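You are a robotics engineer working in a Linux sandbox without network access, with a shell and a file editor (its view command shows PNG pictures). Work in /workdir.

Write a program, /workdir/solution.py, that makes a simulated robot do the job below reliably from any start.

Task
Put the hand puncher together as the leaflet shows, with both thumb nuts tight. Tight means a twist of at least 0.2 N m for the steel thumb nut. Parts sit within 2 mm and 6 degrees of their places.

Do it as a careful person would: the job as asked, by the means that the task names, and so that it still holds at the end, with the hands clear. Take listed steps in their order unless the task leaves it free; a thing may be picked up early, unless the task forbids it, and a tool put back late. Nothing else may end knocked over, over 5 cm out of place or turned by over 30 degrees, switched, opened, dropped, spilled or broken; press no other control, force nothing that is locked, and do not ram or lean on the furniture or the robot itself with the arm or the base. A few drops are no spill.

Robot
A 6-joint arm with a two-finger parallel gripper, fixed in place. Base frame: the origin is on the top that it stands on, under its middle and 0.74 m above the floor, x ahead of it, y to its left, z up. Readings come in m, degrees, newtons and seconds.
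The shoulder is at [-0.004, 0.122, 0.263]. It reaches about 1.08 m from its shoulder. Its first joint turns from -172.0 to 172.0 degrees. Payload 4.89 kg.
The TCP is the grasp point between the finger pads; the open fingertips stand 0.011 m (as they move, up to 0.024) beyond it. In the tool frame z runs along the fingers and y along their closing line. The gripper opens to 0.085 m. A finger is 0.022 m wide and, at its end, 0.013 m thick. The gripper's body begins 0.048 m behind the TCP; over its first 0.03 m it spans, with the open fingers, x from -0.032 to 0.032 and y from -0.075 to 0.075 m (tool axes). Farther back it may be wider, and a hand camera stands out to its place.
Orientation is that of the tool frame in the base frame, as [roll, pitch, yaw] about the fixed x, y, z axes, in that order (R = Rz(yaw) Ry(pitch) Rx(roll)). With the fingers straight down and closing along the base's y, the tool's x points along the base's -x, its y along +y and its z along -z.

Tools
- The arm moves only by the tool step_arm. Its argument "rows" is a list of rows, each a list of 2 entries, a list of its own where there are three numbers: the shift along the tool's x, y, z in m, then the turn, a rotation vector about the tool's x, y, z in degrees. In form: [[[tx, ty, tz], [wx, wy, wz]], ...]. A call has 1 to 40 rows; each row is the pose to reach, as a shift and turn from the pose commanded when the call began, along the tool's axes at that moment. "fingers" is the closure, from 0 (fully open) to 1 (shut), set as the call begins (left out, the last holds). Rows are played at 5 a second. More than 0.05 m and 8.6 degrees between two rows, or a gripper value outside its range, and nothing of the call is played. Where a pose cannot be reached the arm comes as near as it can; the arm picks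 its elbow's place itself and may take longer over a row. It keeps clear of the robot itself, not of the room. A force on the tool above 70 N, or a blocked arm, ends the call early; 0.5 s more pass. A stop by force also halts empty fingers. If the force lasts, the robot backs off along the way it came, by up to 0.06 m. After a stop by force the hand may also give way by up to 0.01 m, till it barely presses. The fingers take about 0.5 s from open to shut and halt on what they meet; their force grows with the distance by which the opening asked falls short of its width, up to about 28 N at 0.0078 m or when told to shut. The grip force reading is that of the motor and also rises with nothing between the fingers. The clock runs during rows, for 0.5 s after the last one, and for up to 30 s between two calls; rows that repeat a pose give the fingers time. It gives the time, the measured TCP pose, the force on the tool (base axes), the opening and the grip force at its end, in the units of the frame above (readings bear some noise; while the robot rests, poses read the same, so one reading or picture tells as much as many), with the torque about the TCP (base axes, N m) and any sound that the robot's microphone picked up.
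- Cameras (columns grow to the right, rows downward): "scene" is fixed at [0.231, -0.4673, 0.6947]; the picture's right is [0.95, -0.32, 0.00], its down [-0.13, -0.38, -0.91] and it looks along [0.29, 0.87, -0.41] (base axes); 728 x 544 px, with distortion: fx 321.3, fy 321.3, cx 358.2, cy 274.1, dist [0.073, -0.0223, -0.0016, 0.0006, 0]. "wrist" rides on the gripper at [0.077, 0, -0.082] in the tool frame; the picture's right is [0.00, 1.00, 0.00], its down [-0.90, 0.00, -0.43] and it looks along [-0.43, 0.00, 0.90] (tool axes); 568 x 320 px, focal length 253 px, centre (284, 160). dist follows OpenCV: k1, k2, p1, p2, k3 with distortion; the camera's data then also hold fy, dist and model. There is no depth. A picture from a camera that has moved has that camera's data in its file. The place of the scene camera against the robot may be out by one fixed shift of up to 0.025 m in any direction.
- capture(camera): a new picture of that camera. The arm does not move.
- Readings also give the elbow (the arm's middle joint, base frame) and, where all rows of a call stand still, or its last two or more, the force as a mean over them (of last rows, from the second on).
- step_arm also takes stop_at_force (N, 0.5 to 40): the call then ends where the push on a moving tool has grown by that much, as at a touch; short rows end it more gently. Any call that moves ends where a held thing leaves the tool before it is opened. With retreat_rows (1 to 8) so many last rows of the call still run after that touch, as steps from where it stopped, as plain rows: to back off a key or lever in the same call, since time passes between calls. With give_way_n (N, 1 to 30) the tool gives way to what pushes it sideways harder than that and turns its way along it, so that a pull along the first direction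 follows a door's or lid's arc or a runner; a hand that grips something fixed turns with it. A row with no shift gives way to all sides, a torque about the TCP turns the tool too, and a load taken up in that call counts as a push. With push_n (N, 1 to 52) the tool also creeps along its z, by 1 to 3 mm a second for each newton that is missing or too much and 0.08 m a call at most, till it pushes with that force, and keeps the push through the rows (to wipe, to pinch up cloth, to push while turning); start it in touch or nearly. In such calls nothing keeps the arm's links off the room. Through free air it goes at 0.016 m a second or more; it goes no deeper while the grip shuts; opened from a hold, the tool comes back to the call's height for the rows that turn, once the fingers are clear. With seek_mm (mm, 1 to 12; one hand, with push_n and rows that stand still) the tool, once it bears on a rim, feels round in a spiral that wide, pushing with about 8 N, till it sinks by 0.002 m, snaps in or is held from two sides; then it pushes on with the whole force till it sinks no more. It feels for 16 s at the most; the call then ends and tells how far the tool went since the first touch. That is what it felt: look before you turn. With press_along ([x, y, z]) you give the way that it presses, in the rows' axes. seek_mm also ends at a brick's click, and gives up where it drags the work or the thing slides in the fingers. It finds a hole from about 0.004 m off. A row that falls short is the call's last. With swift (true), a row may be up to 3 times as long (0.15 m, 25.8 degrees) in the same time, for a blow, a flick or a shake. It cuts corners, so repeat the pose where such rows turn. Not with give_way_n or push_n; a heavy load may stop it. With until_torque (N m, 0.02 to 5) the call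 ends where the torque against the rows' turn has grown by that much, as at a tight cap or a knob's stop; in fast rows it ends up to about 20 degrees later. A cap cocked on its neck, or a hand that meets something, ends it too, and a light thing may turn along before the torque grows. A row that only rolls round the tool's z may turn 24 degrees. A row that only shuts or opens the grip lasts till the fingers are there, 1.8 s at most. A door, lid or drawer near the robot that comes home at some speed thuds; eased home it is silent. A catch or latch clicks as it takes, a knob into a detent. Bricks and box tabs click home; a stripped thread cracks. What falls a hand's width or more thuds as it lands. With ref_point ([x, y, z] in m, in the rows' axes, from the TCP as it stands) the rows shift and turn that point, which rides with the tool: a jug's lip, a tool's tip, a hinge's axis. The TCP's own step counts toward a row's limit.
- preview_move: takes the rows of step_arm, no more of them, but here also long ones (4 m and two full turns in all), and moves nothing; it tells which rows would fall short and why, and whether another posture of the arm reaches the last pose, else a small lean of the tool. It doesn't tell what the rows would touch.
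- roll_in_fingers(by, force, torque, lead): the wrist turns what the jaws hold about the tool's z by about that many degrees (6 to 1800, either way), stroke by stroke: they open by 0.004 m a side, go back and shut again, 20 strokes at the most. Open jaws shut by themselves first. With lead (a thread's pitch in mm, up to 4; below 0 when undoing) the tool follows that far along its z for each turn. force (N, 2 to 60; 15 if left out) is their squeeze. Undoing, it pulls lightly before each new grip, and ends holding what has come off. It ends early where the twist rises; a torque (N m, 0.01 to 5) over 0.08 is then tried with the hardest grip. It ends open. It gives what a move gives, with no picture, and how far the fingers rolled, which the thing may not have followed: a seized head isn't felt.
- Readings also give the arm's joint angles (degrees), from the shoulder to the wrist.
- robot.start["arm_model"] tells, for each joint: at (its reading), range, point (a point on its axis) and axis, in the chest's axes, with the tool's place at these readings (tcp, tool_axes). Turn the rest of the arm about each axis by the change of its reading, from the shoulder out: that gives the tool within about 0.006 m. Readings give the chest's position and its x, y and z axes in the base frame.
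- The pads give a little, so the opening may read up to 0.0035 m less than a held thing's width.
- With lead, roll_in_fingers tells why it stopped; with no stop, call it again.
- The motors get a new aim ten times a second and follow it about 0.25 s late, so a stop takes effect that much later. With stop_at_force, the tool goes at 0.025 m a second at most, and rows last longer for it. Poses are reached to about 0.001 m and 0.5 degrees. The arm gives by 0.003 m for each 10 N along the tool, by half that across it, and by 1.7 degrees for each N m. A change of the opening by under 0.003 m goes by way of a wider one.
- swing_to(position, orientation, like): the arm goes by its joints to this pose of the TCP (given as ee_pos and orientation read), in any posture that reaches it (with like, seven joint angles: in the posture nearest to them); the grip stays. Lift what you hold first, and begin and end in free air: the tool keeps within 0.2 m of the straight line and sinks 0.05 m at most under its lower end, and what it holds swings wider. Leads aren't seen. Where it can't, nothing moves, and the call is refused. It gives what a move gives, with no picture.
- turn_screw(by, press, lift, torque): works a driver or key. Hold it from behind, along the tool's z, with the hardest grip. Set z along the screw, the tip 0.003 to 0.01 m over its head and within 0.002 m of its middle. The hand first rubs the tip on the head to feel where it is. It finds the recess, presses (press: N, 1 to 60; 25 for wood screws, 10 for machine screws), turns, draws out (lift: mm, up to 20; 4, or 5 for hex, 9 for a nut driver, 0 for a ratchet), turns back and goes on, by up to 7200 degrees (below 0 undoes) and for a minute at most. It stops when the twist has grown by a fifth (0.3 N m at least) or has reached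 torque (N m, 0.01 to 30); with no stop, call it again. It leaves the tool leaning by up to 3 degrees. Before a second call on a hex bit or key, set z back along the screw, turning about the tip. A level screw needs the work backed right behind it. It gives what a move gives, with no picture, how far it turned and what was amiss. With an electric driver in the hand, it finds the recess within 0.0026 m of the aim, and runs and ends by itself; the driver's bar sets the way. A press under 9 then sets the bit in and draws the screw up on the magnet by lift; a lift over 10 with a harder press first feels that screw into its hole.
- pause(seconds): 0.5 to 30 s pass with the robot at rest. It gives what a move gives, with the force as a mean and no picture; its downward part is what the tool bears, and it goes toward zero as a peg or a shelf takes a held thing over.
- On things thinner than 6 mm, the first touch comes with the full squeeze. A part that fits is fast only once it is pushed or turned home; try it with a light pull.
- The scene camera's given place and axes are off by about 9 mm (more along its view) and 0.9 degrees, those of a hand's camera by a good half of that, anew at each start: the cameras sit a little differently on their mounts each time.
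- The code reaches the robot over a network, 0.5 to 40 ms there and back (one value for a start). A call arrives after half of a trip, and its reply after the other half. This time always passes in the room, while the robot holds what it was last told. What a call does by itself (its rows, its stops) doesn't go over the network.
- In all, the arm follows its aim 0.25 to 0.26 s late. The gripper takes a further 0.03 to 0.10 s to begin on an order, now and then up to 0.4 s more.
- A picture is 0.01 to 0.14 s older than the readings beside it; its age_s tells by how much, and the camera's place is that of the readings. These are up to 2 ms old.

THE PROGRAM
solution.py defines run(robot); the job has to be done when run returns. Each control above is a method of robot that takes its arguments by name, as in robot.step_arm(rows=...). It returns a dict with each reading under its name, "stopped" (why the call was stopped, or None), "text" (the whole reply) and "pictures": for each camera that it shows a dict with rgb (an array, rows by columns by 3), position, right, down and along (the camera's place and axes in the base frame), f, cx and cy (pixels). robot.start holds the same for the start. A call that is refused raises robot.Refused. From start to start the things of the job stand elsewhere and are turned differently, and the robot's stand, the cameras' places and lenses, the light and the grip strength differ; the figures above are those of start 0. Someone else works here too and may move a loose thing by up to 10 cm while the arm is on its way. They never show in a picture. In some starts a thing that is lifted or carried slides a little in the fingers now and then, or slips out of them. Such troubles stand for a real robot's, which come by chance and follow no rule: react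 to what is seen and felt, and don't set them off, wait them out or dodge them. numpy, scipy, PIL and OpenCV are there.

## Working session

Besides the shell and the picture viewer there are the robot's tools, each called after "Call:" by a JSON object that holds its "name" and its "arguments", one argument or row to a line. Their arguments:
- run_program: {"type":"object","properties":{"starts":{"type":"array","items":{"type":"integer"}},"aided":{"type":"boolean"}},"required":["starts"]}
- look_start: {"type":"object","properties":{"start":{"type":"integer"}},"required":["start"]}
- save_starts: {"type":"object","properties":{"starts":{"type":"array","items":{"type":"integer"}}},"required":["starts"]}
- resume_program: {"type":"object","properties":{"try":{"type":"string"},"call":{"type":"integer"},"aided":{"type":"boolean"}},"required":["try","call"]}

Start 0 reads:
time_s: 0.0
ee_pos: [0.4289, 0.3434, 0.3184]
orientation: [180.0, 0.0, 180.0]
ft_force: [0.2, -0.1, -0.1]
wrist_torque: [0.02, 0.0, 0.02]
opening: 0.0852
grip_force: 0.1
joint angles: [27.5, 2.0, 0.0, 106.9, 108.9, 90.0, 27.5]
elbow: [0.0686, 0.0137, 0.6898]
chest position: [0.0001, 0.0001, 0.2629]
chest axes: [[1.0, -0.0004, 0.0], [0.0004, 1.0, 0.0], [0.0, 0.0, 1.0]]
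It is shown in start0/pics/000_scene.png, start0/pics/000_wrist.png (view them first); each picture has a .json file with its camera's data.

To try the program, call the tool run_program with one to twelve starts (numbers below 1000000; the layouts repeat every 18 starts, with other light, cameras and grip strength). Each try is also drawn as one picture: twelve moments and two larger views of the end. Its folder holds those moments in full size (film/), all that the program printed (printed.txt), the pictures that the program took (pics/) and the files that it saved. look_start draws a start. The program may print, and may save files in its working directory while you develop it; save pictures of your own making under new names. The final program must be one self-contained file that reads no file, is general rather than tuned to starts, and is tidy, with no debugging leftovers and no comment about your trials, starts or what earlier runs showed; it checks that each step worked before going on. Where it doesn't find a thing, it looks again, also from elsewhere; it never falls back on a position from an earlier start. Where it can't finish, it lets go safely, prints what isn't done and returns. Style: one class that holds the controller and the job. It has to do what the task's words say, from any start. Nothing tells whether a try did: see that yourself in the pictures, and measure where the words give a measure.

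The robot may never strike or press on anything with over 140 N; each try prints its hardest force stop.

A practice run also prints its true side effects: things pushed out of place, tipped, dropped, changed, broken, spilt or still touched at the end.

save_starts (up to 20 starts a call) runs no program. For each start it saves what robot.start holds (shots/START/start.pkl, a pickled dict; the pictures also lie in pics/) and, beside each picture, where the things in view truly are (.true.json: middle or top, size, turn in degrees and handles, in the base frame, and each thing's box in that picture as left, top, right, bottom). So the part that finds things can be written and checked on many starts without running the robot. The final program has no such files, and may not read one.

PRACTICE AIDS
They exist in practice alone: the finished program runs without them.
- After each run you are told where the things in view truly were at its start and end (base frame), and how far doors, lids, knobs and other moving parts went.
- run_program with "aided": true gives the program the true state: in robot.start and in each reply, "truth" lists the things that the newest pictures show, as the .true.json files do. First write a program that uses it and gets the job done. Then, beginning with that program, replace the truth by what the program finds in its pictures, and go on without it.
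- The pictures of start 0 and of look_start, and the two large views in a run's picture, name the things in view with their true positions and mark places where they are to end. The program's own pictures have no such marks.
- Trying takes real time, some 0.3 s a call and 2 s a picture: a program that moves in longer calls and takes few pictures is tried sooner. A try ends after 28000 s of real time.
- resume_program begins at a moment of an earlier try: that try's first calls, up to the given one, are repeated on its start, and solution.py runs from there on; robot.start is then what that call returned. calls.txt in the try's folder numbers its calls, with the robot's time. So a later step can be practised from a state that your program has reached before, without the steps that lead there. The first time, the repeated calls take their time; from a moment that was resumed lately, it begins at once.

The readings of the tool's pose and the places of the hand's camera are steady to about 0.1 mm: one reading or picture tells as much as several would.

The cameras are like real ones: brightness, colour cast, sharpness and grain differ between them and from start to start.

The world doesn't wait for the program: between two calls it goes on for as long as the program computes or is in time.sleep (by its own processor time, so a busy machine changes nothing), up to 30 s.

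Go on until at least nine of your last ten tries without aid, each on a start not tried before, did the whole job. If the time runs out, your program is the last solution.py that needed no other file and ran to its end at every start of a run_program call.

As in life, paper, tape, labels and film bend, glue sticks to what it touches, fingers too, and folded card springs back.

```bash
cd /workdir; ls -laR . | head -50; cat start0/pics/*.json; nproc; free -g
```

```text
.:
total 16
drwxr-xr-x  4 agent agent 4096 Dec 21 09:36 .
drwxr-xr-x 22 root  root  4096 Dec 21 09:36 ..
drwxr-xr-x  2 agent agent 4096 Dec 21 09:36 pics
drwxr-xr-x  3 agent agent 4096 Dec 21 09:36 start0

./pics:
total 8
drwxr-xr-x 2 agent agent 4096 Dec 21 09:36 .
drwxr-xr-x 4 agent agent 4096 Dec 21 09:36 ..

./start0:
total 12
drwxr-xr-x 3 agent agent 4096 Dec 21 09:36 .
drwxr-xr-x 4 agent agent 4096 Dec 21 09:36 ..
drwxr-xr-x 2 agent agent 4096 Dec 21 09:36 pics

./start0/pics:
total 776
drwxr-xr-x 2 agent agent   4096 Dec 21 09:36 .
drwxr-xr-x 3 agent agent   4096 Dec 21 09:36 ..
-rw-r--r-- 1 agent agent    273 Jan  1  1970 000_scene.json
-rw-r--r-- 1 agent agent 524553 Jan  1  1970 000_scene.png
-rw-r--r-- 1 agent agent    195 Jan  1  1970 000_wrist.json
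-rw-r--r-- 1 agent agent 246207 Jan  1  1970 000_wrist.png
{"position": [0.231, -0.4673, 0.6947], "right": [0.9474, -0.3202, 0.0], "down": [-0.13, -0.3846, -0.9139], "along": [0.2926, 0.8658, -0.406], "f": 321.3, "cx": 358.2, "cy": 274.1, "fy": 321.3, "dist": [0.073, -0.0223, -0.0016, 0.0006, 0], "model": "radial", "age_s": 0.093}{"position": [0.3521, 0.3431, 0.3996], "right": [0.0012, 1.0, 0.0012], "down": [0.9034, -0.0016, 0.4288], "along": [0.4288, 0.0006, -0.9034], "f": 252.8, "cx": 284.0, "cy": 160.0, "age_s": 0.037}2
               total        used        free      shared  buff/cache   available
Mem:               3           0           3           0           0           3
Swap:              0           0           0
```

View /workdir/start0/pics/000_scene.png

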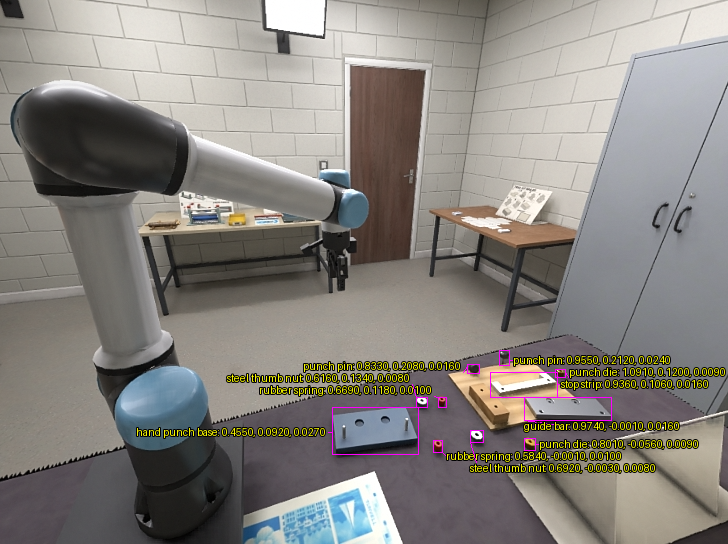

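View /workdir/start0/pics/000_wrist.png

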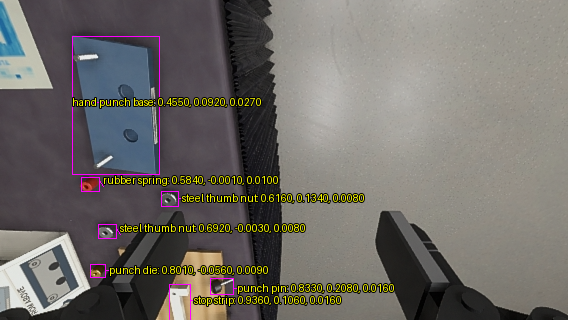

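Call:
{"name": "save_starts", "arguments": {
  "starts": [0,1,2,3,4,5,6,7,8,9,10,11,12,13,14,15,16,17]
}}

```text
shots/0: start.pkl, pics/000_scene.true.json, pics/000_wrist.true.json
shots/1: start.pkl, pics/000_scene.true.json, pics/000_wrist.true.json
shots/2: start.pkl, pics/000_scene.true.json, pics/000_wrist.true.json
shots/3: start.pkl, pics/000_scene.true.json, pics/000_wrist.true.json
shots/4: start.pkl, pics/000_scene.true.json, pics/000_wrist.true.json
shots/5: start.pkl, pics/000_scene.true.json, pics/000_wrist.true.json
shots/6: start.pkl, pics/000_scene.true.json, pics/000_wrist.true.json
shots/7: start.pkl, pics/000_scene.true.json, pics/000_wrist.true.json
shots/8: start.pkl, pics/000_scene.true.json, pics/000_wrist.true.json
shots/9: start.pkl, pics/000_scene.true.json, pics/000_wrist.true.json
shots/10: start.pkl, pics/000_scene.true.json, pics/000_wrist.true.json
shots/11: start.pkl, pics/000_scene.true.json, pics/000_wrist.true.json
shots/12: start.pkl, pics/000_scene.true.json, pics/000_wrist.true.json
shots/13: start.pkl, pics/000_scene.true.json, pics/000_wrist.true.json
shots/14: start.pkl, pics/000_scene.true.json, pics/000_wrist.true.json
shots/15: start.pkl, pics/000_scene.true.json, pics/000_wrist.true.json
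shots/16: start.pkl, pics/000_scene.true.json, pics/000_wrist.true.json
shots/17: start.pkl, pics/000_scene.true.json, pics/000_wrist.true.json
```

```bash
cd /workdir; ls -R shots/0; cat shots/0/pics/000_scene.true.json; echo; python3 -c "
import pickle
d=pickle.load(open('shots/0/start.pkl','rb'))
for k,v in d.items():
    if k=='pictures':
        for c,p in v.items(): print(c,{a:(b if a!='rgb' else b.shape) for a,b in p.items()})
    else: print(k,':',v)
"; python3 -V; pip list 2>/dev/null
```

```text
shots/0:
pics
start.pkl

shots/0/pics:
000_scene.json
000_scene.png
000_scene.true.json
000_wrist.json
000_wrist.png
000_wrist.true.json
{"time_s": 0.0, "things": [{"name": "hand punch base", "centre": [0.455, 0.092, 0.027], "size": [0.2, 0.1, 0.054], "yaw": 171.0, "tilt": 0, "foot_top_z": [0.0, 0.054], "box": [332, 407, 418, 454]}, {"name": "stop strip", "centre": [0.936, 0.106, 0.016], "size": [0.19, 0.041, 0.013], "yaw": 177.0, "tilt": 0, "foot_top_z": [0.009, 0.022], "box": [490, 372, 557, 397]}, {"name": "guide bar", "centre": [0.974, -0.001, 0.016], "size": [0.19, 0.058, 0.014], "yaw": 162.0, "tilt": 0, "foot_top_z": [0.009, 0.023], "box": [524, 397, 611, 420]}, {"name": "punch die", "centre": [0.801, -0.056, 0.009], "size": [0.022, 0.022, 0.017], "yaw": -116.0, "tilt": 0, "foot_top_z": [0.0, 0.017], "box": [524, 438, 535, 450]}, {"name": "rubber spring", "centre": [0.584, -0.001, 0.01], "size": [0.019, 0.019, 0.02], "yaw": -10.0, "tilt": 0, "foot_top_z": [0.0, 0.02], "box": [433, 440, 442, 452]}, {"name": "punch pin", "centre": [0.955, 0.212, 0.024], "size": [0.028, 0.028, 0.048], "yaw": -128.0, "tilt": 0, "foot_top_z": [0.0, 0.049], "box": [499, 350, 509, 365]}, {"name": "punch die", "centre": [1.091, 0.12, 0.009], "size": [0.022, 0.022, 0.017], "yaw": -179.0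, "tilt": 0, "foot_top_z": [0.0, 0.017], "box": [555, 369, 565, 377]}, {"name": "rubber spring", "centre": [0.669, 0.118, 0.01], "size": [0.019, 0.019, 0.02], "yaw": -77.0, "tilt": 0, "foot_top_z": [0.0, 0.02], "box": [438, 397, 446, 407]}, {"name": "punch pin", "centre": [0.833, 0.208, 0.016], "size": [0.028, 0.028, 0.048], "yaw": 176.0, "tilt": 55, "foot_top_z": [-0.011, 0.043], "box": [467, 364, 479, 373]}, {"name": "steel thumb nut", "centre": [0.692, -0.003, 0.008], "size": [0.027, 0.027, 0.015], "yaw": 80.0, "tilt": 0, "foot_top_z": [0.0, 0.015], "box": [470, 430, 483, 442]}, {"name": "steel thumb nut", "centre": [0.616, 0.134, 0.008], "size": [0.027, 0.027, 0.015], "yaw": 78.0, "tilt": 0, "foot_top_z": [0.0, 0.015], "box": [416, 397, 427, 407]}]}
stopped : None
text : time_s: 0.0
ee_pos: [0.4289, 0.3434, 0.3184]
orientation: [180.0, 0.0, 180.0]
ft_force: [0.2, -0.1, -0.1]
wrist_torque: [0.02, 0.0, 0.02]
opening: 0.0852
grip_force: 0.1
joint angles: [27.5, 2.0, 0.0, 106.9, 108.9, 90.0, 27.5]
elbow: [0.0686, 0.0137, 0.6898]
chest position: [0.0001, 0.0001, 0.2629]
chest axes: [[1.0, -0.0004, 0.0], [0.0004, 1.0, 0.0], [0.0, 0.0, 1.0]]
time_s : 0.0
ee_pos : [0.4289, 0.3434, 0.3184]
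orientation : [180.0, 0.0, 180.0]
ft_force : [0.2, -0.1, -0.1]
wrist_torque : [0.02, 0.0, 0.02]
opening : 0.0852
grip_force : 0.1
joint angles : [27.5, 2.0, 0.0, 106.9, 108.9, 90.0, 27.5]
elbow : [0.0686, 0.0137, 0.6898]
chest position : [0.0001, 0.0001, 0.2629]
chest axes : [[1.0, -0.0004, 0.0], [0.0004, 1.0, 0.0], [0.0, 0.0, 1.0]]
scene {'position': array([ 0.231 , -0.4673,  0.6947]), 'right': array([ 0.9474, -0.3202,  0.    ]), 'down': array([-0.13  , -0.3846, -0.9139]), 'along': array([ 0.2926,  0.8658, -0.406 ]), 'f': 321.3, 'cx': 358.2, 'cy': 274.1, 'fy': 321.3, 'dist': array([ 0.073 , -0.0223, -0.0016,  0.0006,  0.    ]), 'model': 'radial', 'age_s': 0.093, 'rgb': (544, 728, 3)}
wrist {'position': array([0.3521, 0.3431, 0.3996]), 'right': array([0.0012, 1.    , 0.0012]), 'down': array([ 0.9034, -0.0016,  0.4288]), 'along': array([ 4.288e-01,  6.000e-04, -9.034e-01]), 'f': 252.8, 'cx': 284.0, 'cy': 160.0, 'age_s': 0.037, 'rgb': (320, 568, 3)}
arm_model : {'at': [27.53, 2.03, 0.0, 106.91, 108.92, 89.97, 27.55], 'range': [[-170.0, 170.0], [-95.0, 112.0], [0.0, 0.0], [2.0, 164.0], [-66.0, 273.0], [-170.0, 170.0], [-175.0, 175.0]], 'point': [[0.06, 0.0, 0.0], [-0.0038, 0.1224, 0.0], [-0.0038, 0.1224, 0.0], [0.0701, 0.0132, 0.4248], [0.3989, 0.1846, 0.2975], [0.3402, 0.2972, 0.2975], [0.4288, 0.3434, 0.1975]], 'axis': [[0.0, 0.0, 1.0], [-0.4623, 0.8867, 0.0], [0.0, 0.0, 0.0], [-0.4623, 0.8867, 0.0], [0.4623, -0.8867, 0.0], [-0.8867, -0.4623, 0.0004], [-0.0006, 0.0002, -1.0]], 'slides': [False, False, False, False, False, False, False], 'tcp': [0.4287, 0.3435, 0.0554], 'tool_axes': [[-1.0, 0.0002, 0.0006], [0.0002, 1.0, 0.0002], [-0.0006, 0.0002, -1.0]]}
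Python 3.13.15
```

```bash
cd /workdir; python3 -c "
import json,pickle
for s in range(18):
    d=pickle.load(open(f'shots/{s}/start.pkl','rb'))
    print('START',s,d['ee_pos'],d['orientation'],d['joint angles'],d['chest position'], d['pictures']['scene']['position'], d['pictures']['wrist']['f'])
    seen={}
    for c in ['scene','wrist']:
        for t in json.load(open(f'shots/{s}/pics/000_{c}.true.json'))['things']:
            seen[(t['name'],tuple(t['centre']))]=t
    for k in sorted(seen):
        t=seen[k]; print('   ',t['name'],t['centre'],t['size'],t['yaw'],t['tilt'],t['foot_top_z'], {a:b for a,b in t.items() if a not in ('name','centre','size','yaw','tilt','foot_top_z','box')} or '')
"; python3 -c "import cv2,numpy,scipy;print(cv2.__version__,numpy.__version__,scipy.__version__)"; python3 -c "import matplotlib"; python3 -c "import torch"; python3 -c "import sklearn"; which gcc g++ cc
```

```text
START 0 [0.4289, 0.3434, 0.3184] [180.0, 0.0, 180.0] [27.5, 2.0, 0.0, 106.9, 108.9, 90.0, 27.5] [0.0001, 0.0001, 0.2629] [ 0.231  -0.4673  0.6947] 252.8
    guide bar [0.974, -0.001, 0.016] [0.19, 0.058, 0.014] 162.0 0 [0.009, 0.023] 
    hand punch base [0.455, 0.092, 0.027] [0.2, 0.1, 0.054] 171.0 0 [0.0, 0.054] 
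    punch die [0.801, -0.056, 0.009] [0.022, 0.022, 0.017] -116.0 0 [0.0, 0.017] 
    punch die [1.091, 0.12, 0.009] [0.022, 0.022, 0.017] -179.0 0 [0.0, 0.017] 
    punch pin [0.833, 0.208, 0.016] [0.028, 0.028, 0.048] 176.0 55 [-0.011, 0.043] 
    punch pin [0.955, 0.212, 0.024] [0.028, 0.028, 0.048] -128.0 0 [0.0, 0.049] 
    rubber spring [0.584, -0.001, 0.01] [0.019, 0.019, 0.02] -10.0 0 [0.0, 0.02] 
    rubber spring [0.669, 0.118, 0.01] [0.019, 0.019, 0.02] -77.0 0 [0.0, 0.02] 
    steel thumb nut [0.616, 0.134, 0.008] [0.027, 0.027, 0.015] 78.0 0 [0.0, 0.015] 
    steel thumb nut [0.692, -0.003, 0.008] [0.027, 0.027, 0.015] 80.0 0 [0.0, 0.015] 
    stop strip [0.936, 0.106, 0.016] [0.19, 0.041, 0.013] 177.0 0 [0.009, 0.022] 
START 1 [0.3848, -0.3211, 0.3488] [-180.0, 0.0, -180.0] [-61.7, -5.9, 0.0, 109.9, 104.0, 90.0, -61.7] [-0.0, -0.0, 0.263] [0.2311 0.4757 0.6843] 252.8
    guide bar [0.934, -0.113, 0.014] [0.19, 0.058, 0.014] 153.0 6 [0.0, 0.028] 
    hand punch base [0.49, 0.054, 0.027] [0.2, 0.1, 0.054] 173.0 0 [0.0, 0.054] 
    large printing plate [0.226, -0.356, 0.0] [0.294, 0.495, 0.001] -180.0 0 [0.0, 0.001] 
    plate cleaner bottle [0.5, -0.47, 0.119] [0.083, 0.082, 0.237] -165.0 0 [0.0, 0.237] 
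    plate cleaner cap [0.5, -0.47, 0.231] [0.032, 0.032, 0.019] -165.0 0 [0.222, 0.241] 
4.12.0 2.3.5 1.16.1Traceback (most recent call last):
  File "<string>", line 11, in <module>
    t=seen[k]; print('   ',t['name'],t['centre'],t['size'],t['yaw'],t['tilt'],t['foot_top_z'], {a:b for a,b in t.items() if a not in ('name','centre','size','yaw','tilt','foot_top_z','box')} or '')
                                                 ~^^^^^^^^
KeyError: 'size'
Traceback (most recent call last):
  File "<string>", line 1, in <module>
    import matplotlib
ModuleNotFoundError: No module named 'matplotlib'
Traceback (most recent call last):
  File "<string>", line 1, in <module>
    import torch
ModuleNotFoundError: No module named 'torch'
Traceback (most recent call last):
  File "<string>", line 1, in <module>
    import sklearn
ModuleNotFoundError: No module named 'sklearn'
which: no gcc in (/usr/local/sbin:/usr/local/bin:/usr/sbin:/usr/bin:/sbin:/bin)
which: no g++ in (/usr/local/sbin:/usr/local/bin:/usr/sbin:/usr/bin:/sbin:/bin)
which: no cc in (/usr/local/sbin:/usr/local/bin:/usr/sbin:/usr/bin:/sbin:/bin)
```

```bash
cd /workdir; mkdir -p dev; python3 -c "
import pickle,cv2,numpy as np
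for g in range(3):
    ims=[]
    for s in range(6*g,6*g+6):
        d=pickle.load(open(f'shots/{s}/start.pkl','rb'))
        im=d['pictures']['scene']['rgb'][:,:,::-1].copy()
        cv2.putText(im,str(s),(10,30),0,1,(0,255,255),2)
        ims.append(im)
    cv2.imwrite(f'dev/sc{g}.png',np.vstack([np.hstack(ims[:2]),np.hstack(ims[2:4]),np.hstack(ims[4:])]))
"
```

```text
(no output)
```

```bash
cd /workdir; python3 -c "
import json,pickle
for s in range(18):
    d=pickle.load(open(f'shots/{s}/start.pkl','rb'))
    print('START',s,d['ee_pos'],d['joint angles'], d['pictures']['scene']['position'], d['pictures']['wrist']['f'])
    seen={}
    for c in ['scene','wrist']:
        for t in json.load(open(f'shots/{s}/pics/000_{c}.true.json'))['things']:
            seen[(t['name'],tuple(t.get('centre',t.get('top',[]))))]=t
    for k in sorted(seen):
        t=seen[k]; print('   ',t['name'],t.get('centre'),t.get('size'),t.get('yaw'),t.get('tilt'),t.get('foot_top_z'), {a:b for a,b in t.items() if a not in ('name','centre','size','yaw','tilt','foot_top_z','box')} or '')
"
```

```text
START 0 [0.4289, 0.3434, 0.3184] [27.5, 2.0, 0.0, 106.9, 108.9, 90.0, 27.5] [ 0.231  -0.4673  0.6947] 252.8
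    guide bar [0.974, -0.001, 0.016] [0.19, 0.058, 0.014] 162.0 0 [0.009, 0.023] 
    hand punch base [0.455, 0.092, 0.027] [0.2, 0.1, 0.054] 171.0 0 [0.0, 0.054] 
    punch die [0.801, -0.056, 0.009] [0.022, 0.022, 0.017] -116.0 0 [0.0, 0.017] 
    punch die [1.091, 0.12, 0.009] [0.022, 0.022, 0.017] -179.0 0 [0.0, 0.017] 
    punch pin [0.833, 0.208, 0.016] [0.028, 0.028, 0.048] 176.0 55 [-0.011, 0.043] 
    punch pin [0.955, 0.212, 0.024] [0.028, 0.028, 0.048] -128.0 0 [0.0, 0.049] 
    rubber spring [0.584, -0.001, 0.01] [0.019, 0.019, 0.02] -10.0 0 [0.0, 0.02] 
    rubber spring [0.669, 0.118, 0.01] [0.019, 0.019, 0.02] -77.0 0 [0.0, 0.02] 
    steel thumb nut [0.616, 0.134, 0.008] [0.027, 0.027, 0.015] 78.0 0 [0.0, 0.015] 
    steel thumb nut [0.692, -0.003, 0.008] [0.027, 0.027, 0.015] 80.0 0 [0.0, 0.015] 
    stop strip [0.936, 0.106, 0.016] [0.19, 0.041, 0.013] 177.0 0 [0.009, 0.022] 
START 1 [0.3848, -0.3211, 0.3488] [-61.7, -5.9, 0.0, 109.9, 104.0, 90.0, -61.7] [0.2311 0.4757 0.6843] 252.8
    guide bar [0.934, -0.113, 0.014] [0.19, 0.058, 0.014] 153.0 6 [0.0, 0.028] 
    hand punch base [0.49, 0.054, 0.027] [0.2, 0.1, 0.054] 173.0 0 [0.0, 0.054] 
    large printing plate [0.226, -0.356, 0.0] [0.294, 0.495, 0.001] -180.0 0 [0.0, 0.001] 
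    plate cleaner bottle [0.5, -0.47, 0.119] [0.083, 0.082, 0.237] -165.0 0 [0.0, 0.237] 
    plate cleaner cap [0.5, -0.47, 0.231] [0.032, 0.032, 0.019] -165.0 0 [0.222, 0.241] 
    plate cleaner flip lid [0.508, -0.499, 0.254] None None None None {'handles': [[0.511, -0.509, 0.268]], 'moves': 'turns', 'axis': [0.97, 0.26, 0.0], 'pivot': [0.504, -0.487, 0.241], 'now': 125.0, 'shut_open': [0.0, 140.0]}
    punch die [0.791, -0.079, 0.018] [0.022, 0.022, 0.017] 62.0 0 [0.009, 0.026] 
    punch die [0.869, 0.126, 0.009] [0.022, 0.022, 0.017] -144.0 0 [0.0, 0.017] 
    punch pin [0.527, -0.077, 0.024] [0.028, 0.028, 0.048] 56.0 0 [0.0, 0.049] 
    punch pin [0.65, -0.04, 0.014] [0.028, 0.028, 0.048] -93.0 93 [-0.007, 0.035] 
    rubber spring [0.612, -0.14, 0.01] [0.019, 0.019, 0.02] 113.0 0 [0.0, 0.02] 
    rubber spring [0.78, -0.13, 0.01] [0.019, 0.019, 0.02] 40.0 0 [0.0, 0.02] 
    steel thumb nut [0.666, -0.105, 0.008] [0.027, 0.027, 0.015] 69.0 0 [0.0, 0.015] 
    steel thumb nut [0.793, 0.069, 0.017] [0.027, 0.027, 0.015] -82.0 0 [0.009, 0.024] 
    stop strip [0.997, 0.085, 0.015] [0.19, 0.041, 0.013] -38.0 6 [0.0, 0.03] 
START 2 [0.4607, 0.1553, 0.3095] [3.0, -8.2, 0.0, 117.9, 109.7, 90.0, 3.0] [ 0.41   -0.6236  0.5249] 252.8
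    guide bar [0.756, -0.559, 0.016] [0.19, 0.058, 0.014] 135.0 0 [0.009, 0.023] 
    hand punch base [0.541, -0.181, 0.027] [0.2, 0.1, 0.054] -40.0 0 [0.0, 0.054] 
    punch die [0.646, -0.318, 0.009] [0.022, 0.022, 0.017] 143.0 0 [0.0, 0.017] 
    punch die [0.744, -0.627, 0.009] [0.022, 0.022, 0.017] -57.0 0 [0.0, 0.017] 
    punch pin [0.556, -0.448, 0.024] [0.028, 0.028, 0.048] 158.0 0 [0.0, 0.049] 
    punch pin [0.924, -0.497, 0.033] [0.028, 0.028, 0.048] 89.0 0 [0.009, 0.058] 
    rubber spring [0.601, -0.418, 0.01] [0.019, 0.019, 0.02] 167.0 0 [0.0, 0.02] 
    rubber spring [0.825, -0.489, 0.019] [0.019, 0.019, 0.02] -92.0 0 [0.009, 0.029] 
    steel thumb nut [0.584, -0.334, 0.008] [0.027, 0.027, 0.015] 81.0 0 [0.0, 0.015] 
    steel thumb nut [0.696, -0.242, 0.008] [0.027, 0.027, 0.015] -34.0 0 [0.0, 0.015] 
    stop strip [0.902, -0.59, 0.014] [0.19, 0.041, 0.013] 135.0 5 [0.0, 0.029] 
START 3 [0.4291, -0.3625, 0.2616] [-59.5, 7.0, 0.0, 110.5, 117.5, 90.0, -59.5] [0.2403 0.6316 0.6839] 252.8
    guide bar [0.965, -0.087, 0.016] [0.19, 0.058, 0.014] 175.0 0 [0.009, 0.023] 
    hand punch base [0.445, 0.005, 0.027] [0.2, 0.1, 0.054] -162.0 0 [0.0, 0.054] 
    large printing plate [0.276, -0.356, 0.0] [0.294, 0.495, 0.001] -180.0 0 [0.0, 0.001] 
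    plate cleaner bottle [0.55, -0.47, 0.119] [0.083, 0.082, 0.237] -165.0 0 [0.0, 0.237] 
    plate cleaner cap [0.55, -0.47, 0.231] [0.032, 0.032, 0.019] -165.0 0 [0.222, 0.241] 
    plate cleaner flip lid [0.558, -0.499, 0.254] None None None None {'handles': [[0.561, -0.509, 0.268]], 'moves': 'turns', 'axis': [0.97, 0.26, 0.0], 'pivot': [0.554, -0.487, 0.241], 'now': 125.0, 'shut_open': [0.0, 140.0]}
    punch die [0.928, 0.065, 0.018] [0.022, 0.022, 0.017] -64.0 0 [0.009, 0.026] 
    punch die [1.113, 0.048, 0.009] [0.022, 0.022, 0.017] -151.0 0 [0.0, 0.017] 
    punch pin [0.636, -0.094, 0.024] [0.028, 0.028, 0.048] -41.0 0 [0.0, 0.049] 
    punch pin [0.906, 0.127, 0.024] [0.028, 0.028, 0.048] 117.0 0 [0.0, 0.049] 
    rubber spring [0.64, 0.124, 0.01] [0.019, 0.019, 0.02] -109.0 0 [0.0, 0.02] 
    rubber spring [0.739, 0.126, 0.01] [0.019, 0.019, 0.02] -54.0 0 [0.0, 0.02] 
    steel thumb nut [0.642, -0.006, 0.008] [0.027, 0.027, 0.015] 168.0 0 [0.0, 0.015] 
    steel thumb nut [0.762, -0.144, 0.008] [0.027, 0.027, 0.015] -23.0 0 [0.0, 0.015] 
    stop strip [0.93, 0.017, 0.016] [0.19, 0.041, 0.013] 180.0 0 [0.009, 0.022] 
START 4 [0.3968, 0.2636, 0.2694] [19.8, -6.1, 0.0, 122.5, 116.4, 90.0, 19.8] [ 0.3991 -0.47    0.687 ] 252.8
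    guide bar [0.985, -0.077, 0.016] [0.19, 0.058, 0.014] 178.0 0 [0.009, 0.023] 
    hand punch base [0.493, 0.013, 0.027] [0.2, 0.1, 0.054] -94.0 0 [0.0, 0.054] 
    punch die [0.676, 0.121, 0.009] [0.022, 0.022, 0.017] 46.0 0 [0.0, 0.017] 
    punch die [0.765, -0.207, 0.009] [0.022, 0.022, 0.017] 43.0 0 [0.0, 0.017] 
    punch pin [0.65, -0.052, 0.024] [0.028, 0.028, 0.048] 14.0 0 [0.0, 0.049] 
    punch pin [0.792, 0.061, 0.033] [0.028, 0.028, 0.048] 130.0 0 [0.009, 0.058] 
    rubber spring [0.797, -0.053, 0.019] [0.019, 0.019, 0.02] 84.0 0 [0.009, 0.029] 
    rubber spring [1.027, 0.075, 0.01] [0.019, 0.019, 0.02] -103.0 0 [0.0, 0.02] 
    steel thumb nut [0.623, -0.117, 0.008] [0.027, 0.027, 0.015] -34.0 0 [0.0, 0.015] 
    steel thumb nut [0.797, -0.149, 0.008] [0.027, 0.027, 0.015] 170.0 0 [0.0, 0.015] 
    stop strip [0.88, 0.004, 0.016] [0.19, 0.041, 0.013] 178.0 0 [0.009, 0.022] 
START 5 [0.5201, -0.34, 0.2659] [-50.0, 13.9, 0.0, 101.5, 115.3, 90.0, -50.0] [0.0718 0.6253 0.6915] 252.8
    guide bar [0.929, -0.124, 0.012] [0.19, 0.058, 0.014] -9.0 7 [0.0, 0.023] 
    hand punch base [0.546, 0.025, 0.027] [0.2, 0.1, 0.054] -90.0 0 [0.0, 0.054] 
    large printing plate [0.226, -0.356, 0.0] [0.294, 0.495, 0.001] -180.0 0 [0.0, 0.001] 
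    leaflet [0.79, -0.338, 0.133] [0.42, 0.193, 0.265] -177.0 0 [0.0, 0.265] 
    plate cleaner bottle [0.5, -0.47, 0.119] [0.083, 0.082, 0.237] -165.0 0 [0.0, 0.237] 
    plate cleaner cap [0.5, -0.47, 0.231] [0.032, 0.032, 0.019] -165.0 0 [0.222, 0.241] 
    plate cleaner flip lid [0.508, -0.499, 0.254] None None None None {'handles': [[0.511, -0.509, 0.268]], 'moves': 'turns', 'axis': [0.97, 0.26, 0.0], 'pivot': [0.504, -0.487, 0.241], 'now': 125.0, 'shut_open': [0.0, 140.0]}
    punch die [0.804, -0.114, 0.009] [0.022, 0.022, 0.017] 95.0 0 [0.0, 0.017] 
    punch die [0.971, 0.009, 0.018] [0.022, 0.022, 0.017] 83.0 0 [0.009, 0.026] 
    punch pin [0.639, -0.077, 0.024] [0.028, 0.028, 0.048] 161.0 0 [0.0, 0.049] 
    punch pin [0.776, -0.04, 0.033] [0.028, 0.028, 0.048] -70.0 0 [0.009, 0.058] 
    rubber spring [0.836, -0.02, 0.019] [0.019, 0.019, 0.02] 111.0 0 [0.009, 0.029] 
    rubber spring [0.866, 0.052, 0.019] [0.019, 0.019, 0.02] 155.0 0 [0.009, 0.029] 
    steel thumb nut [0.792, 0.052, 0.017] [0.027, 0.027, 0.015] 72.0 0 [0.009, 0.024] 
    steel thumb nut [0.911, -0.031, 0.017] [0.027, 0.027, 0.015] 111.0 0 [0.009, 0.024] 
    stop strip [1.054, 0.067, 0.012] [0.19, 0.041, 0.013] -173.0 3 [0.0, 0.023] 
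START 6 [0.5198, -0.006, 0.3281] [-17.7, -4.7, 0.0, 112.0, 107.3, 90.0, -17.7] [ 0.071  -0.6234  0.6934] 252.8
    guide bar [0.955, -0.043, 0.016] [0.19, 0.058, 0.014] -178.0 0 [0.009, 0.023] 
    hand punch base [0.486, -0.025, 0.027] [0.2, 0.1, 0.054] 122.0 0 [0.0, 0.054] 
    punch die [0.908, -0.14, 0.009] [0.022, 0.022, 0.017] -157.0 0 [0.0, 0.017] 
    punch die [1.101, 0.108, 0.009] [0.022, 0.022, 0.017] -56.0 0 [0.0, 0.017] 
    punch pin [0.7, 0.105, 0.024] [0.028, 0.028, 0.048] 149.0 0 [0.0, 0.049] 
    punch pin [0.768, -0.117, 0.024] [0.028, 0.028, 0.048] -179.0 0 [0.0, 0.049] 
    rubber spring [0.61, 0.088, 0.01] [0.019, 0.019, 0.02] -105.0 0 [0.0, 0.02] 
    rubber spring [0.724, 0.054, 0.01] [0.019, 0.019, 0.02] -43.0 0 [0.0, 0.02] 
    steel thumb nut [0.642, 0.041, 0.008] [0.027, 0.027, 0.015] -143.0 0 [0.0, 0.015] 
    steel thumb nut [0.853, -0.154, 0.008] [0.027, 0.027, 0.015] -90.0 0 [0.0, 0.015] 
    stop strip [0.953, 0.035, 0.016] [0.19, 0.041, 0.013] -178.0 0 [0.009, 0.022] 
START 7 [0.5586, 0.0853, 0.2971] [-5.6, 3.4, 0.0, 108.8, 112.2, 90.0, -5.6] [ 0.0777 -0.4826  0.691 ] 252.8
    guide bar [0.936, -0.038, 0.016] [0.19, 0.058, 0.014] 176.0 0 [0.009, 0.023] 
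    hand punch base [0.484, 0.069, 0.027] [0.2, 0.1, 0.054] 16.0 0 [0.0, 0.054] 
    punch die [0.742, 0.058, 0.012] [0.022, 0.022, 0.017] -110.0 34 [-0.002, 0.027] 
    punch die [1.113, 0.06, 0.009] [0.022, 0.022, 0.017] -83.0 0 [0.0, 0.017] 
    punch parts board [0.901, 0.036, 0.021] [0.3, 0.21, 0.041] 176.0 0 [0.0, 0.041] 
    punch pin [0.54, -0.05, 0.024] [0.028, 0.028, 0.048] -72.0 0 [0.0, 0.049] 
    punch pin [0.662, -0.028, 0.024] [0.028, 0.028, 0.048] -137.0 0 [0.0, 0.049] 
    rubber spring [0.591, -0.144, 0.01] [0.019, 0.019, 0.02] 102.0 0 [0.0, 0.02] 
    rubber spring [0.912, 0.034, 0.019] [0.019, 0.019, 0.02] -71.0 0 [0.009, 0.029] 
    steel thumb nut [0.719, -0.044, 0.008] [0.027, 0.027, 0.015] -156.0 0 [0.0, 0.015] 
    steel thumb nut [0.834, -0.127, 0.008] [0.027, 0.027, 0.015] 2.0 0 [0.0, 0.015] 
    stop strip [0.986, -0.139, 0.007] [0.19, 0.041, 0.013] -178.0 0 [0.0, 0.013] 
START 8 [0.4881, -0.0218, 0.2547] [-21.2, -4.8, 0.0, 123.8, 118.9, 90.0, -21.1] [ 0.2239 -0.6235  0.6834] 252.8
    guide bar [0.93, -0.061, 0.016] [0.19, 0.058, 0.014] 180.0 0 [0.009, 0.023] 
    hand punch base [0.559, 0.039, 0.027] [0.2, 0.1, 0.054] -179.0 0 [0.0, 0.054] 
    punch die [0.815, -0.129, 0.009] [0.022, 0.022, 0.017] -104.0 0 [0.0, 0.017] 
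    punch die [1.063, -0.02, 0.009] [0.022, 0.022, 0.017] 4.0 0 [0.0, 0.017] 
    punch pin [0.704, -0.145, 0.024] [0.028, 0.028, 0.048] 72.0 0 [0.0, 0.049] 
    punch pin [0.939, 0.105, 0.033] [0.028, 0.028, 0.048] 131.0 0 [0.009, 0.058] 
    rubber spring [0.663, -0.073, 0.01] [0.019, 0.019, 0.02] -152.0 0 [0.0, 0.02] 
    rubber spring [0.675, 0.122, 0.01] [0.019, 0.019, 0.02] -78.0 0 [0.0, 0.02] 
    steel thumb nut [0.535, -0.055, 0.008] [0.027, 0.027, 0.015] -6.0 0 [0.0, 0.015] 
    steel thumb nut [0.716, -0.092, 0.008] [0.027, 0.027, 0.015] -46.0 0 [0.0, 0.015] 
    stop strip [0.93, 0.017, 0.016] [0.19, 0.041, 0.013] 180.0 0 [0.009, 0.022] 
START 9 [0.1578, -0.5365, 0.308] [-93.9, 8.1, 0.0, 101.8, 110.0, 90.0, -93.9] [ 0.3956 -0.6419  0.6734] 252.8
    guide bar [0.729, -0.594, 0.014] [0.19, 0.058, 0.014] -42.0 12 [0.0, 0.028] 
    hand punch base [0.526, -0.163, 0.027] [0.2, 0.1, 0.054] 106.0 0 [0.0, 0.054] 
    large printing plate [0.084, -0.305, 0.0] [0.294, 0.495, 0.001] 135.0 0 [0.0, 0.001] 
    plate cleaner bottle [0.198, -0.58, 0.119] [0.083, 0.082, 0.237] 150.0 0 [0.0, 0.237] 
    plate cleaner cap [0.198, -0.58, 0.231] [0.032, 0.032, 0.019] 150.0 0 [0.222, 0.241] 
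    plate cleaner flip lid [0.183, -0.606, 0.254] None None None None {'handles': [[0.178, -0.615, 0.268]], 'moves': 'turns', 'axis': [0.87, -0.5, 0.0], 'pivot': [0.189, -0.595, 0.241], 'now': 125.0, 'shut_open': [0.0, 140.0]}
    punch die [0.879, -0.626, 0.009] [0.022, 0.022, 0.017] -162.0 0 [0.0, 0.017] 
    punch die [0.938, -0.563, 0.011] [0.022, 0.022, 0.017] -139.0 90 [-0.003, 0.024] 
    punch pin [0.487, -0.299, 0.024] [0.028, 0.028, 0.048] -31.0 0 [0.0, 0.049] 
    punch pin [0.585, -0.499, 0.024] [0.028, 0.028, 0.048] 5.0 0 [0.0, 0.049] 
    rubber spring [0.589, -0.326, 0.01] [0.019, 0.019, 0.02] -49.0 0 [0.0, 0.02] 
    rubber spring [0.643, -0.38, 0.01] [0.019, 0.019, 0.02] 112.0 0 [0.0, 0.02] 
    steel thumb nut [0.416, -0.369, 0.008] [0.027, 0.027, 0.015] 9.0 0 [0.0, 0.015] 
    steel thumb nut [0.745, -0.284, 0.008] [0.027, 0.027, 0.015] -43.0 0 [0.0, 0.015] 
    stop strip [0.811, -0.504, 0.016] [0.19, 0.041, 0.013] 135.0 0 [0.009, 0.022] 
START 10 [0.4167, -0.1165, 0.266] [-39.0, -14.2, 0.0, 129.4, 115.2, 90.0, -39.0] [ 0.0759 -0.6376  0.5254] 252.8
    guide bar [0.589, -0.719, 0.013] [0.19, 0.058, 0.014] -55.0 8 [0.0, 0.026] 
    hand punch base [0.317, -0.317, 0.027] [0.2, 0.1, 0.054] 157.0 0 [0.0, 0.054] 
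    punch die [0.646, -0.474, 0.018] [0.022, 0.022, 0.017] -159.0 0 [0.009, 0.026] 
    punch die [0.66, -0.538, 0.018] [0.022, 0.022, 0.017] -36.0 0 [0.009, 0.026] 
    punch pin [0.47, -0.651, 0.024] [0.028, 0.028, 0.048] -24.0 0 [0.0, 0.049] 
    punch pin [0.726, -0.544, 0.033] [0.028, 0.028, 0.048] -178.0 0 [0.009, 0.058] 
    rubber spring [0.691, -0.696, 0.019] [0.019, 0.019, 0.02] 102.0 0 [0.009, 0.029] 
    rubber spring [0.741, -0.608, 0.019] [0.019, 0.019, 0.02] -41.0 0 [0.009, 0.029] 
    steel thumb nut [0.413, -0.442, 0.008] [0.027, 0.027, 0.015] -99.0 0 [0.0, 0.015] 
    steel thumb nut [0.763, -0.764, 0.008] [0.027, 0.027, 0.015] -103.0 0 [0.0, 0.015] 
    stop strip [0.674, -0.615, 0.016] [0.19, 0.041, 0.013] 136.0 0 [0.009, 0.022] 
START 11 [0.285, -0.4836, 0.2927] [-79.6, 7.3, 0.0, 105.2, 112.5, 90.0, -79.6] [ 0.392  -0.6385  0.515 ] 252.8
    guide bar [0.685, -0.63, 0.016] [0.19, 0.058, 0.014] 135.0 0 [0.009, 0.023] 
    hand punch base [0.425, -0.266, 0.027] [0.2, 0.1, 0.054] 121.0 0 [0.0, 0.054] 
    large printing plate [0.013, -0.376, 0.0] [0.294, 0.495, 0.001] 135.0 0 [0.0, 0.001] 
    leaflet [0.452, -0.718, 0.133] [0.42, 0.193, 0.265] 141.0 0 [0.0, 0.265] 
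    plate cleaner bottle [0.127, -0.651, 0.119] [0.083, 0.082, 0.237] 150.0 0 [0.0, 0.237] 
    plate cleaner cap [0.127, -0.651, 0.231] [0.032, 0.032, 0.019] 150.0 0 [0.222, 0.241] 
    plate cleaner flip lid [0.112, -0.676, 0.254] None None None None {'handles': [[0.107, -0.686, 0.268]], 'moves': 'turns', 'axis': [0.87, -0.5, 0.0], 'pivot': [0.119, -0.665, 0.241], 'now': 125.0, 'shut_open': [0.0, 140.0]}
    punch die [0.518, -0.524, 0.012] [0.022, 0.022, 0.017] -135.0 34 [-0.002, 0.027] 
    punch die [0.699, -0.442, 0.018] [0.022, 0.022, 0.017] -55.0 0 [0.009, 0.026] 
    punch pin [0.465, -0.458, 0.024] [0.028, 0.028, 0.048] -105.0 0 [0.0, 0.049] 
    punch pin [0.625, -0.676, 0.024] [0.028, 0.028, 0.048] -115.0 0 [0.0, 0.049] 
    rubber spring [0.566, -0.612, 0.01] [0.019, 0.019, 0.02] -134.0 0 [0.0, 0.02] 
    rubber spring [0.575, -0.43, 0.01] [0.019, 0.019, 0.02] -11.0 0 [0.0, 0.02] 
    steel thumb nut [0.902, -0.601, 0.008] [0.027, 0.027, 0.015] -96.0 0 [0.0, 0.015] 
    stop strip [0.753, -0.563, 0.016] [0.19, 0.041, 0.013] -51.0 0 [0.009, 0.022] 
START 12 [0.5327, -0.1904, 0.325] [-37.2, 2.5, 0.0, 105.4, 108.0, 90.0, -37.2] [0.4085 0.4672 0.6933] 252.8
    guide bar [0.685, -0.63, 0.016] [0.19, 0.058, 0.014] 135.0 0 [0.009, 0.023] 
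    hand punch base [0.492, -0.282, 0.027] [0.2, 0.1, 0.054] -92.0 0 [0.0, 0.054] 
    punch die [0.813, -0.719, 0.009] [0.022, 0.022, 0.017] -87.0 0 [0.0, 0.017] 
    punch die [0.899, -0.598, 0.009] [0.022, 0.022, 0.017] -25.0 0 [0.0, 0.017] 
    punch pin [0.55, -0.455, 0.024] [0.028, 0.028, 0.048] -43.0 0 [0.0, 0.049] 
    punch pin [0.611, -0.397, 0.024] [0.028, 0.028, 0.048] 120.0 0 [0.0, 0.049] 
    rubber spring [0.495, -0.509, 0.01] [0.019, 0.019, 0.02] 25.0 0 [0.0, 0.02] 
    rubber spring [0.653, -0.327, 0.01] [0.019, 0.019, 0.02] -23.0 0 [0.0, 0.02] 
    steel thumb nut [0.388, -0.424, 0.008] [0.027, 0.027, 0.015] -33.0 0 [0.0, 0.015] 
    steel thumb nut [0.509, -0.613, 0.008] [0.027, 0.027, 0.015] 119.0 0 [0.0, 0.015] 
    stop strip [0.741, -0.575, 0.016] [0.19, 0.041, 0.013] 135.0 0 [0.009, 0.022] 
START 13 [0.5209, 0.1674, 0.3473] [4.1, -1.0, 0.0, 105.6, 104.6, 90.0, 4.1] [0.24   0.6209 0.5366] 252.8
    guide bar [0.951, -0.036, 0.016] [0.19, 0.058, 0.014] 1.0 0 [0.009, 0.023] 
    hand punch base [0.478, 0.027, 0.027] [0.2, 0.1, 0.054] 42.0 0 [0.0, 0.054] 
    punch die [0.847, -0.147, 0.009] [0.022, 0.022, 0.017] 61.0 0 [0.0, 0.017] 
    punch die [1.103, 0.116, 0.009] [0.022, 0.022, 0.017] 126.0 0 [0.0, 0.017] 
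    punch pin [0.761, 0.119, 0.033] [0.028, 0.028, 0.048] -27.0 0 [0.009, 0.058] 
    punch pin [0.974, 0.109, 0.033] [0.028, 0.028, 0.048] -98.0 0 [0.009, 0.058] 
    rubber spring [0.638, -0.143, 0.01] [0.019, 0.019, 0.02] -33.0 0 [0.0, 0.02] 
    rubber spring [0.705, -0.091, 0.01] [0.019, 0.019, 0.02] -36.0 0 [0.0, 0.02] 
    steel thumb nut [0.647, 0.11, 0.008] [0.027, 0.027, 0.015] -179.0 0 [0.0, 0.015] 
    steel thumb nut [0.676, -0.003, 0.008] [0.027, 0.027, 0.015] 9.0 0 [0.0, 0.015] 
    stop strip [0.931, 0.038, 0.016] [0.19, 0.041, 0.013] 178.0 0 [0.009, 0.022] 
START 14 [0.407, 0.2679, 0.3228] [19.8, -7.6, 0.0, 115.3, 107.8, 90.0, 19.8] [ 0.0755 -0.4759  0.696 ] 252.8
    guide bar [0.93, 0.039, 0.016] [0.19, 0.058, 0.014] 180.0 0 [0.009, 0.023] 
    hand punch base [0.545, 0.132, 0.027] [0.2, 0.1, 0.054] -155.0 0 [0.0, 0.054] 
    punch die [0.717, 0.19, 0.011] [0.022, 0.022, 0.017] -92.0 90 [-0.003, 0.024] 
    punch die [0.763, -0.017, 0.009] [0.022, 0.022, 0.017] -5.0 0 [0.0, 0.017] 
    punch pin [0.639, 0.015, 0.024] [0.028, 0.028, 0.048] -92.0 0 [0.0, 0.049] 
    punch pin [0.842, -0.029, 0.024] [0.028, 0.028, 0.048] 173.0 0 [0.0, 0.049] 
    rubber spring [0.597, 0.014, 0.01] [0.019, 0.019, 0.02] -158.0 0 [0.0, 0.02] 
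    rubber spring [1.078, 0.03, 0.01] [0.019, 0.019, 0.02] -34.0 0 [0.0, 0.02] 
    steel thumb nut [0.813, 0.173, 0.017] [0.027, 0.027, 0.015] -55.0 0 [0.009, 0.024] 
    steel thumb nut [0.891, 0.225, 0.009] [0.027, 0.027, 0.015] -97.0 19 [-0.002, 0.021] 
    stop strip [1.061, 0.194, 0.014] [0.19, 0.041, 0.013] 166.0 4 [0.0, 0.028] 
START 15 [0.4254, 0.1041, 0.3183] [-4.7, -16.5, 0.0, 122.8, 106.3, 90.0, -4.7] [0.4174 0.6258 0.5269] 252.8
    guide bar [0.93, -0.011, 0.016] [0.19, 0.058, 0.014] 180.0 0 [0.009, 0.023] 
    hand punch base [0.616, 0.027, 0.027] [0.2, 0.1, 0.054] -93.0 0 [0.0, 0.054] 
    punch die [0.823, 0.046, 0.018] [0.022, 0.022, 0.017] -1.0 0 [0.009, 0.026] 
    punch die [0.974, -0.095, 0.009] [0.022, 0.022, 0.017] -154.0 0 [0.0, 0.017] 
    punch pin [0.525, 0.036, 0.024] [0.028, 0.028, 0.048] 109.0 0 [0.0, 0.049] 
    punch pin [0.926, 0.123, 0.033] [0.028, 0.028, 0.048] 86.0 0 [0.009, 0.058] 
    rubber spring [0.7, 0.081, 0.01] [0.019, 0.019, 0.02] -136.0 0 [0.0, 0.02] 
    rubber spring [0.703, 0.162, 0.01] [0.019, 0.019, 0.02] -71.0 0 [0.0, 0.02] 
    steel thumb nut [0.701, 0.022, 0.008] [0.027, 0.027, 0.015] -178.0 0 [0.0, 0.015] 
    steel thumb nut [0.787, 0.18, 0.008] [0.027, 0.027, 0.015] 20.0 0 [0.0, 0.015] 
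    stop strip [1.091, 0.145, 0.012] [0.19, 0.041, 0.013] -150.0 3 [0.0, 0.024] 
START 16 [0.4643, -0.1449, 0.304] [-37.9, -8.0, 0.0, 118.6, 110.6, 90.0, -37.9] [ 0.0701 -0.6296  0.6854] 252.8
    guide bar [0.88, -0.625, 0.016] [0.19, 0.058, 0.014] 165.0 0 [0.009, 0.023] 
    hand punch base [0.597, -0.198, 0.027] [0.2, 0.1, 0.054] 24.0 0 [0.0, 0.054] 
    punch die [0.782, -0.469, 0.018] [0.022, 0.022, 0.017] -129.0 0 [0.009, 0.026] 
    punch die [0.8, -0.369, 0.018] [0.022, 0.022, 0.017] 123.0 0 [0.009, 0.026] 
    punch pin [0.615, -0.465, 0.024] [0.028, 0.028, 0.048] 42.0 0 [0.0, 0.049] 
    punch pin [0.742, -0.446, 0.035] [0.028, 0.028, 0.048] 136.0 0 [0.011, 0.06] 
    rubber spring [0.722, -0.242, 0.01] [0.019, 0.019, 0.02] 177.0 0 [0.0, 0.02] 
    rubber spring [0.728, -0.551, 0.01] [0.019, 0.019, 0.02] -48.0 0 [0.0, 0.02] 
    steel thumb nut [0.68, -0.407, 0.008] [0.027, 0.027, 0.015] -179.0 0 [0.0, 0.015] 
    steel thumb nut [0.853, -0.32, 0.017] [0.027, 0.027, 0.015] -95.0 0 [0.009, 0.024] 
    stop strip [0.907, -0.499, 0.016] [0.19, 0.041, 0.013] 136.0 0 [0.009, 0.022] 
START 17 [0.5254, -0.2258, 0.2931] [-40.9, 5.1, 0.0, 107.6, 112.7, 90.0, -40.9] [0.4168 0.6195 0.5353] 252.8
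    guide bar [0.93, 0.039, 0.016] [0.19, 0.058, 0.014] 180.0 0 [0.009, 0.023] 
    hand punch base [0.501, 0.112, 0.027] [0.2, 0.1, 0.054] 130.0 0 [0.0, 0.054] 
    large printing plate [0.275, -0.257, 0.0] [0.294, 0.495, 0.001] -180.0 0 [0.0, 0.001] 
    leaflet [0.861, -0.258, 0.133] [0.42, 0.193, 0.265] -169.0 0 [0.0, 0.265] 
    plate cleaner bottle [0.55, -0.37, 0.119] [0.083, 0.082, 0.237] -165.0 0 [0.0, 0.237] 
    plate cleaner cap [0.55, -0.37, 0.231] [0.032, 0.032, 0.019] -165.0 0 [0.222, 0.241] 
    plate cleaner flip lid [0.558, -0.399, 0.254] None None None None {'handles': [[0.56, -0.41, 0.268]], 'moves': 'turns', 'axis': [0.97, 0.26, 0.0], 'pivot': [0.554, -0.387, 0.241], 'now': 125.0, 'shut_open': [0.0, 140.0]}
    punch die [0.616, -0.067, 0.009] [0.022, 0.022, 0.017] -123.0 0 [0.0, 0.017] 
    punch die [0.9, -0.034, 0.009] [0.022, 0.022, 0.017] 97.0 0 [0.0, 0.017] 
    punch pin [0.742, 0.14, 0.033] [0.028, 0.028, 0.048] -25.0 0 [0.009, 0.058] 
    punch pin [0.958, -0.054, 0.024] [0.028, 0.028, 0.048] 45.0 0 [0.0, 0.049] 
    rubber spring [0.799, 0.168, 0.019] [0.019, 0.019, 0.02] -75.0 0 [0.009, 0.029] 
    rubber spring [0.819, 0.227, 0.01] [0.019, 0.019, 0.02] 2.0 0 [0.0, 0.02] 
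    steel thumb nut [0.665, 0.198, 0.008] [0.027, 0.027, 0.015] -26.0 0 [0.0, 0.015] 
    steel thumb nut [0.668, 0.0, 0.008] [0.027, 0.027, 0.015] 132.0 0 [0.0, 0.015] 
    stop strip [1.075, 0.166, 0.013] [0.19, 0.041, 0.013] 42.0 4 [0.0, 0.026] 
```

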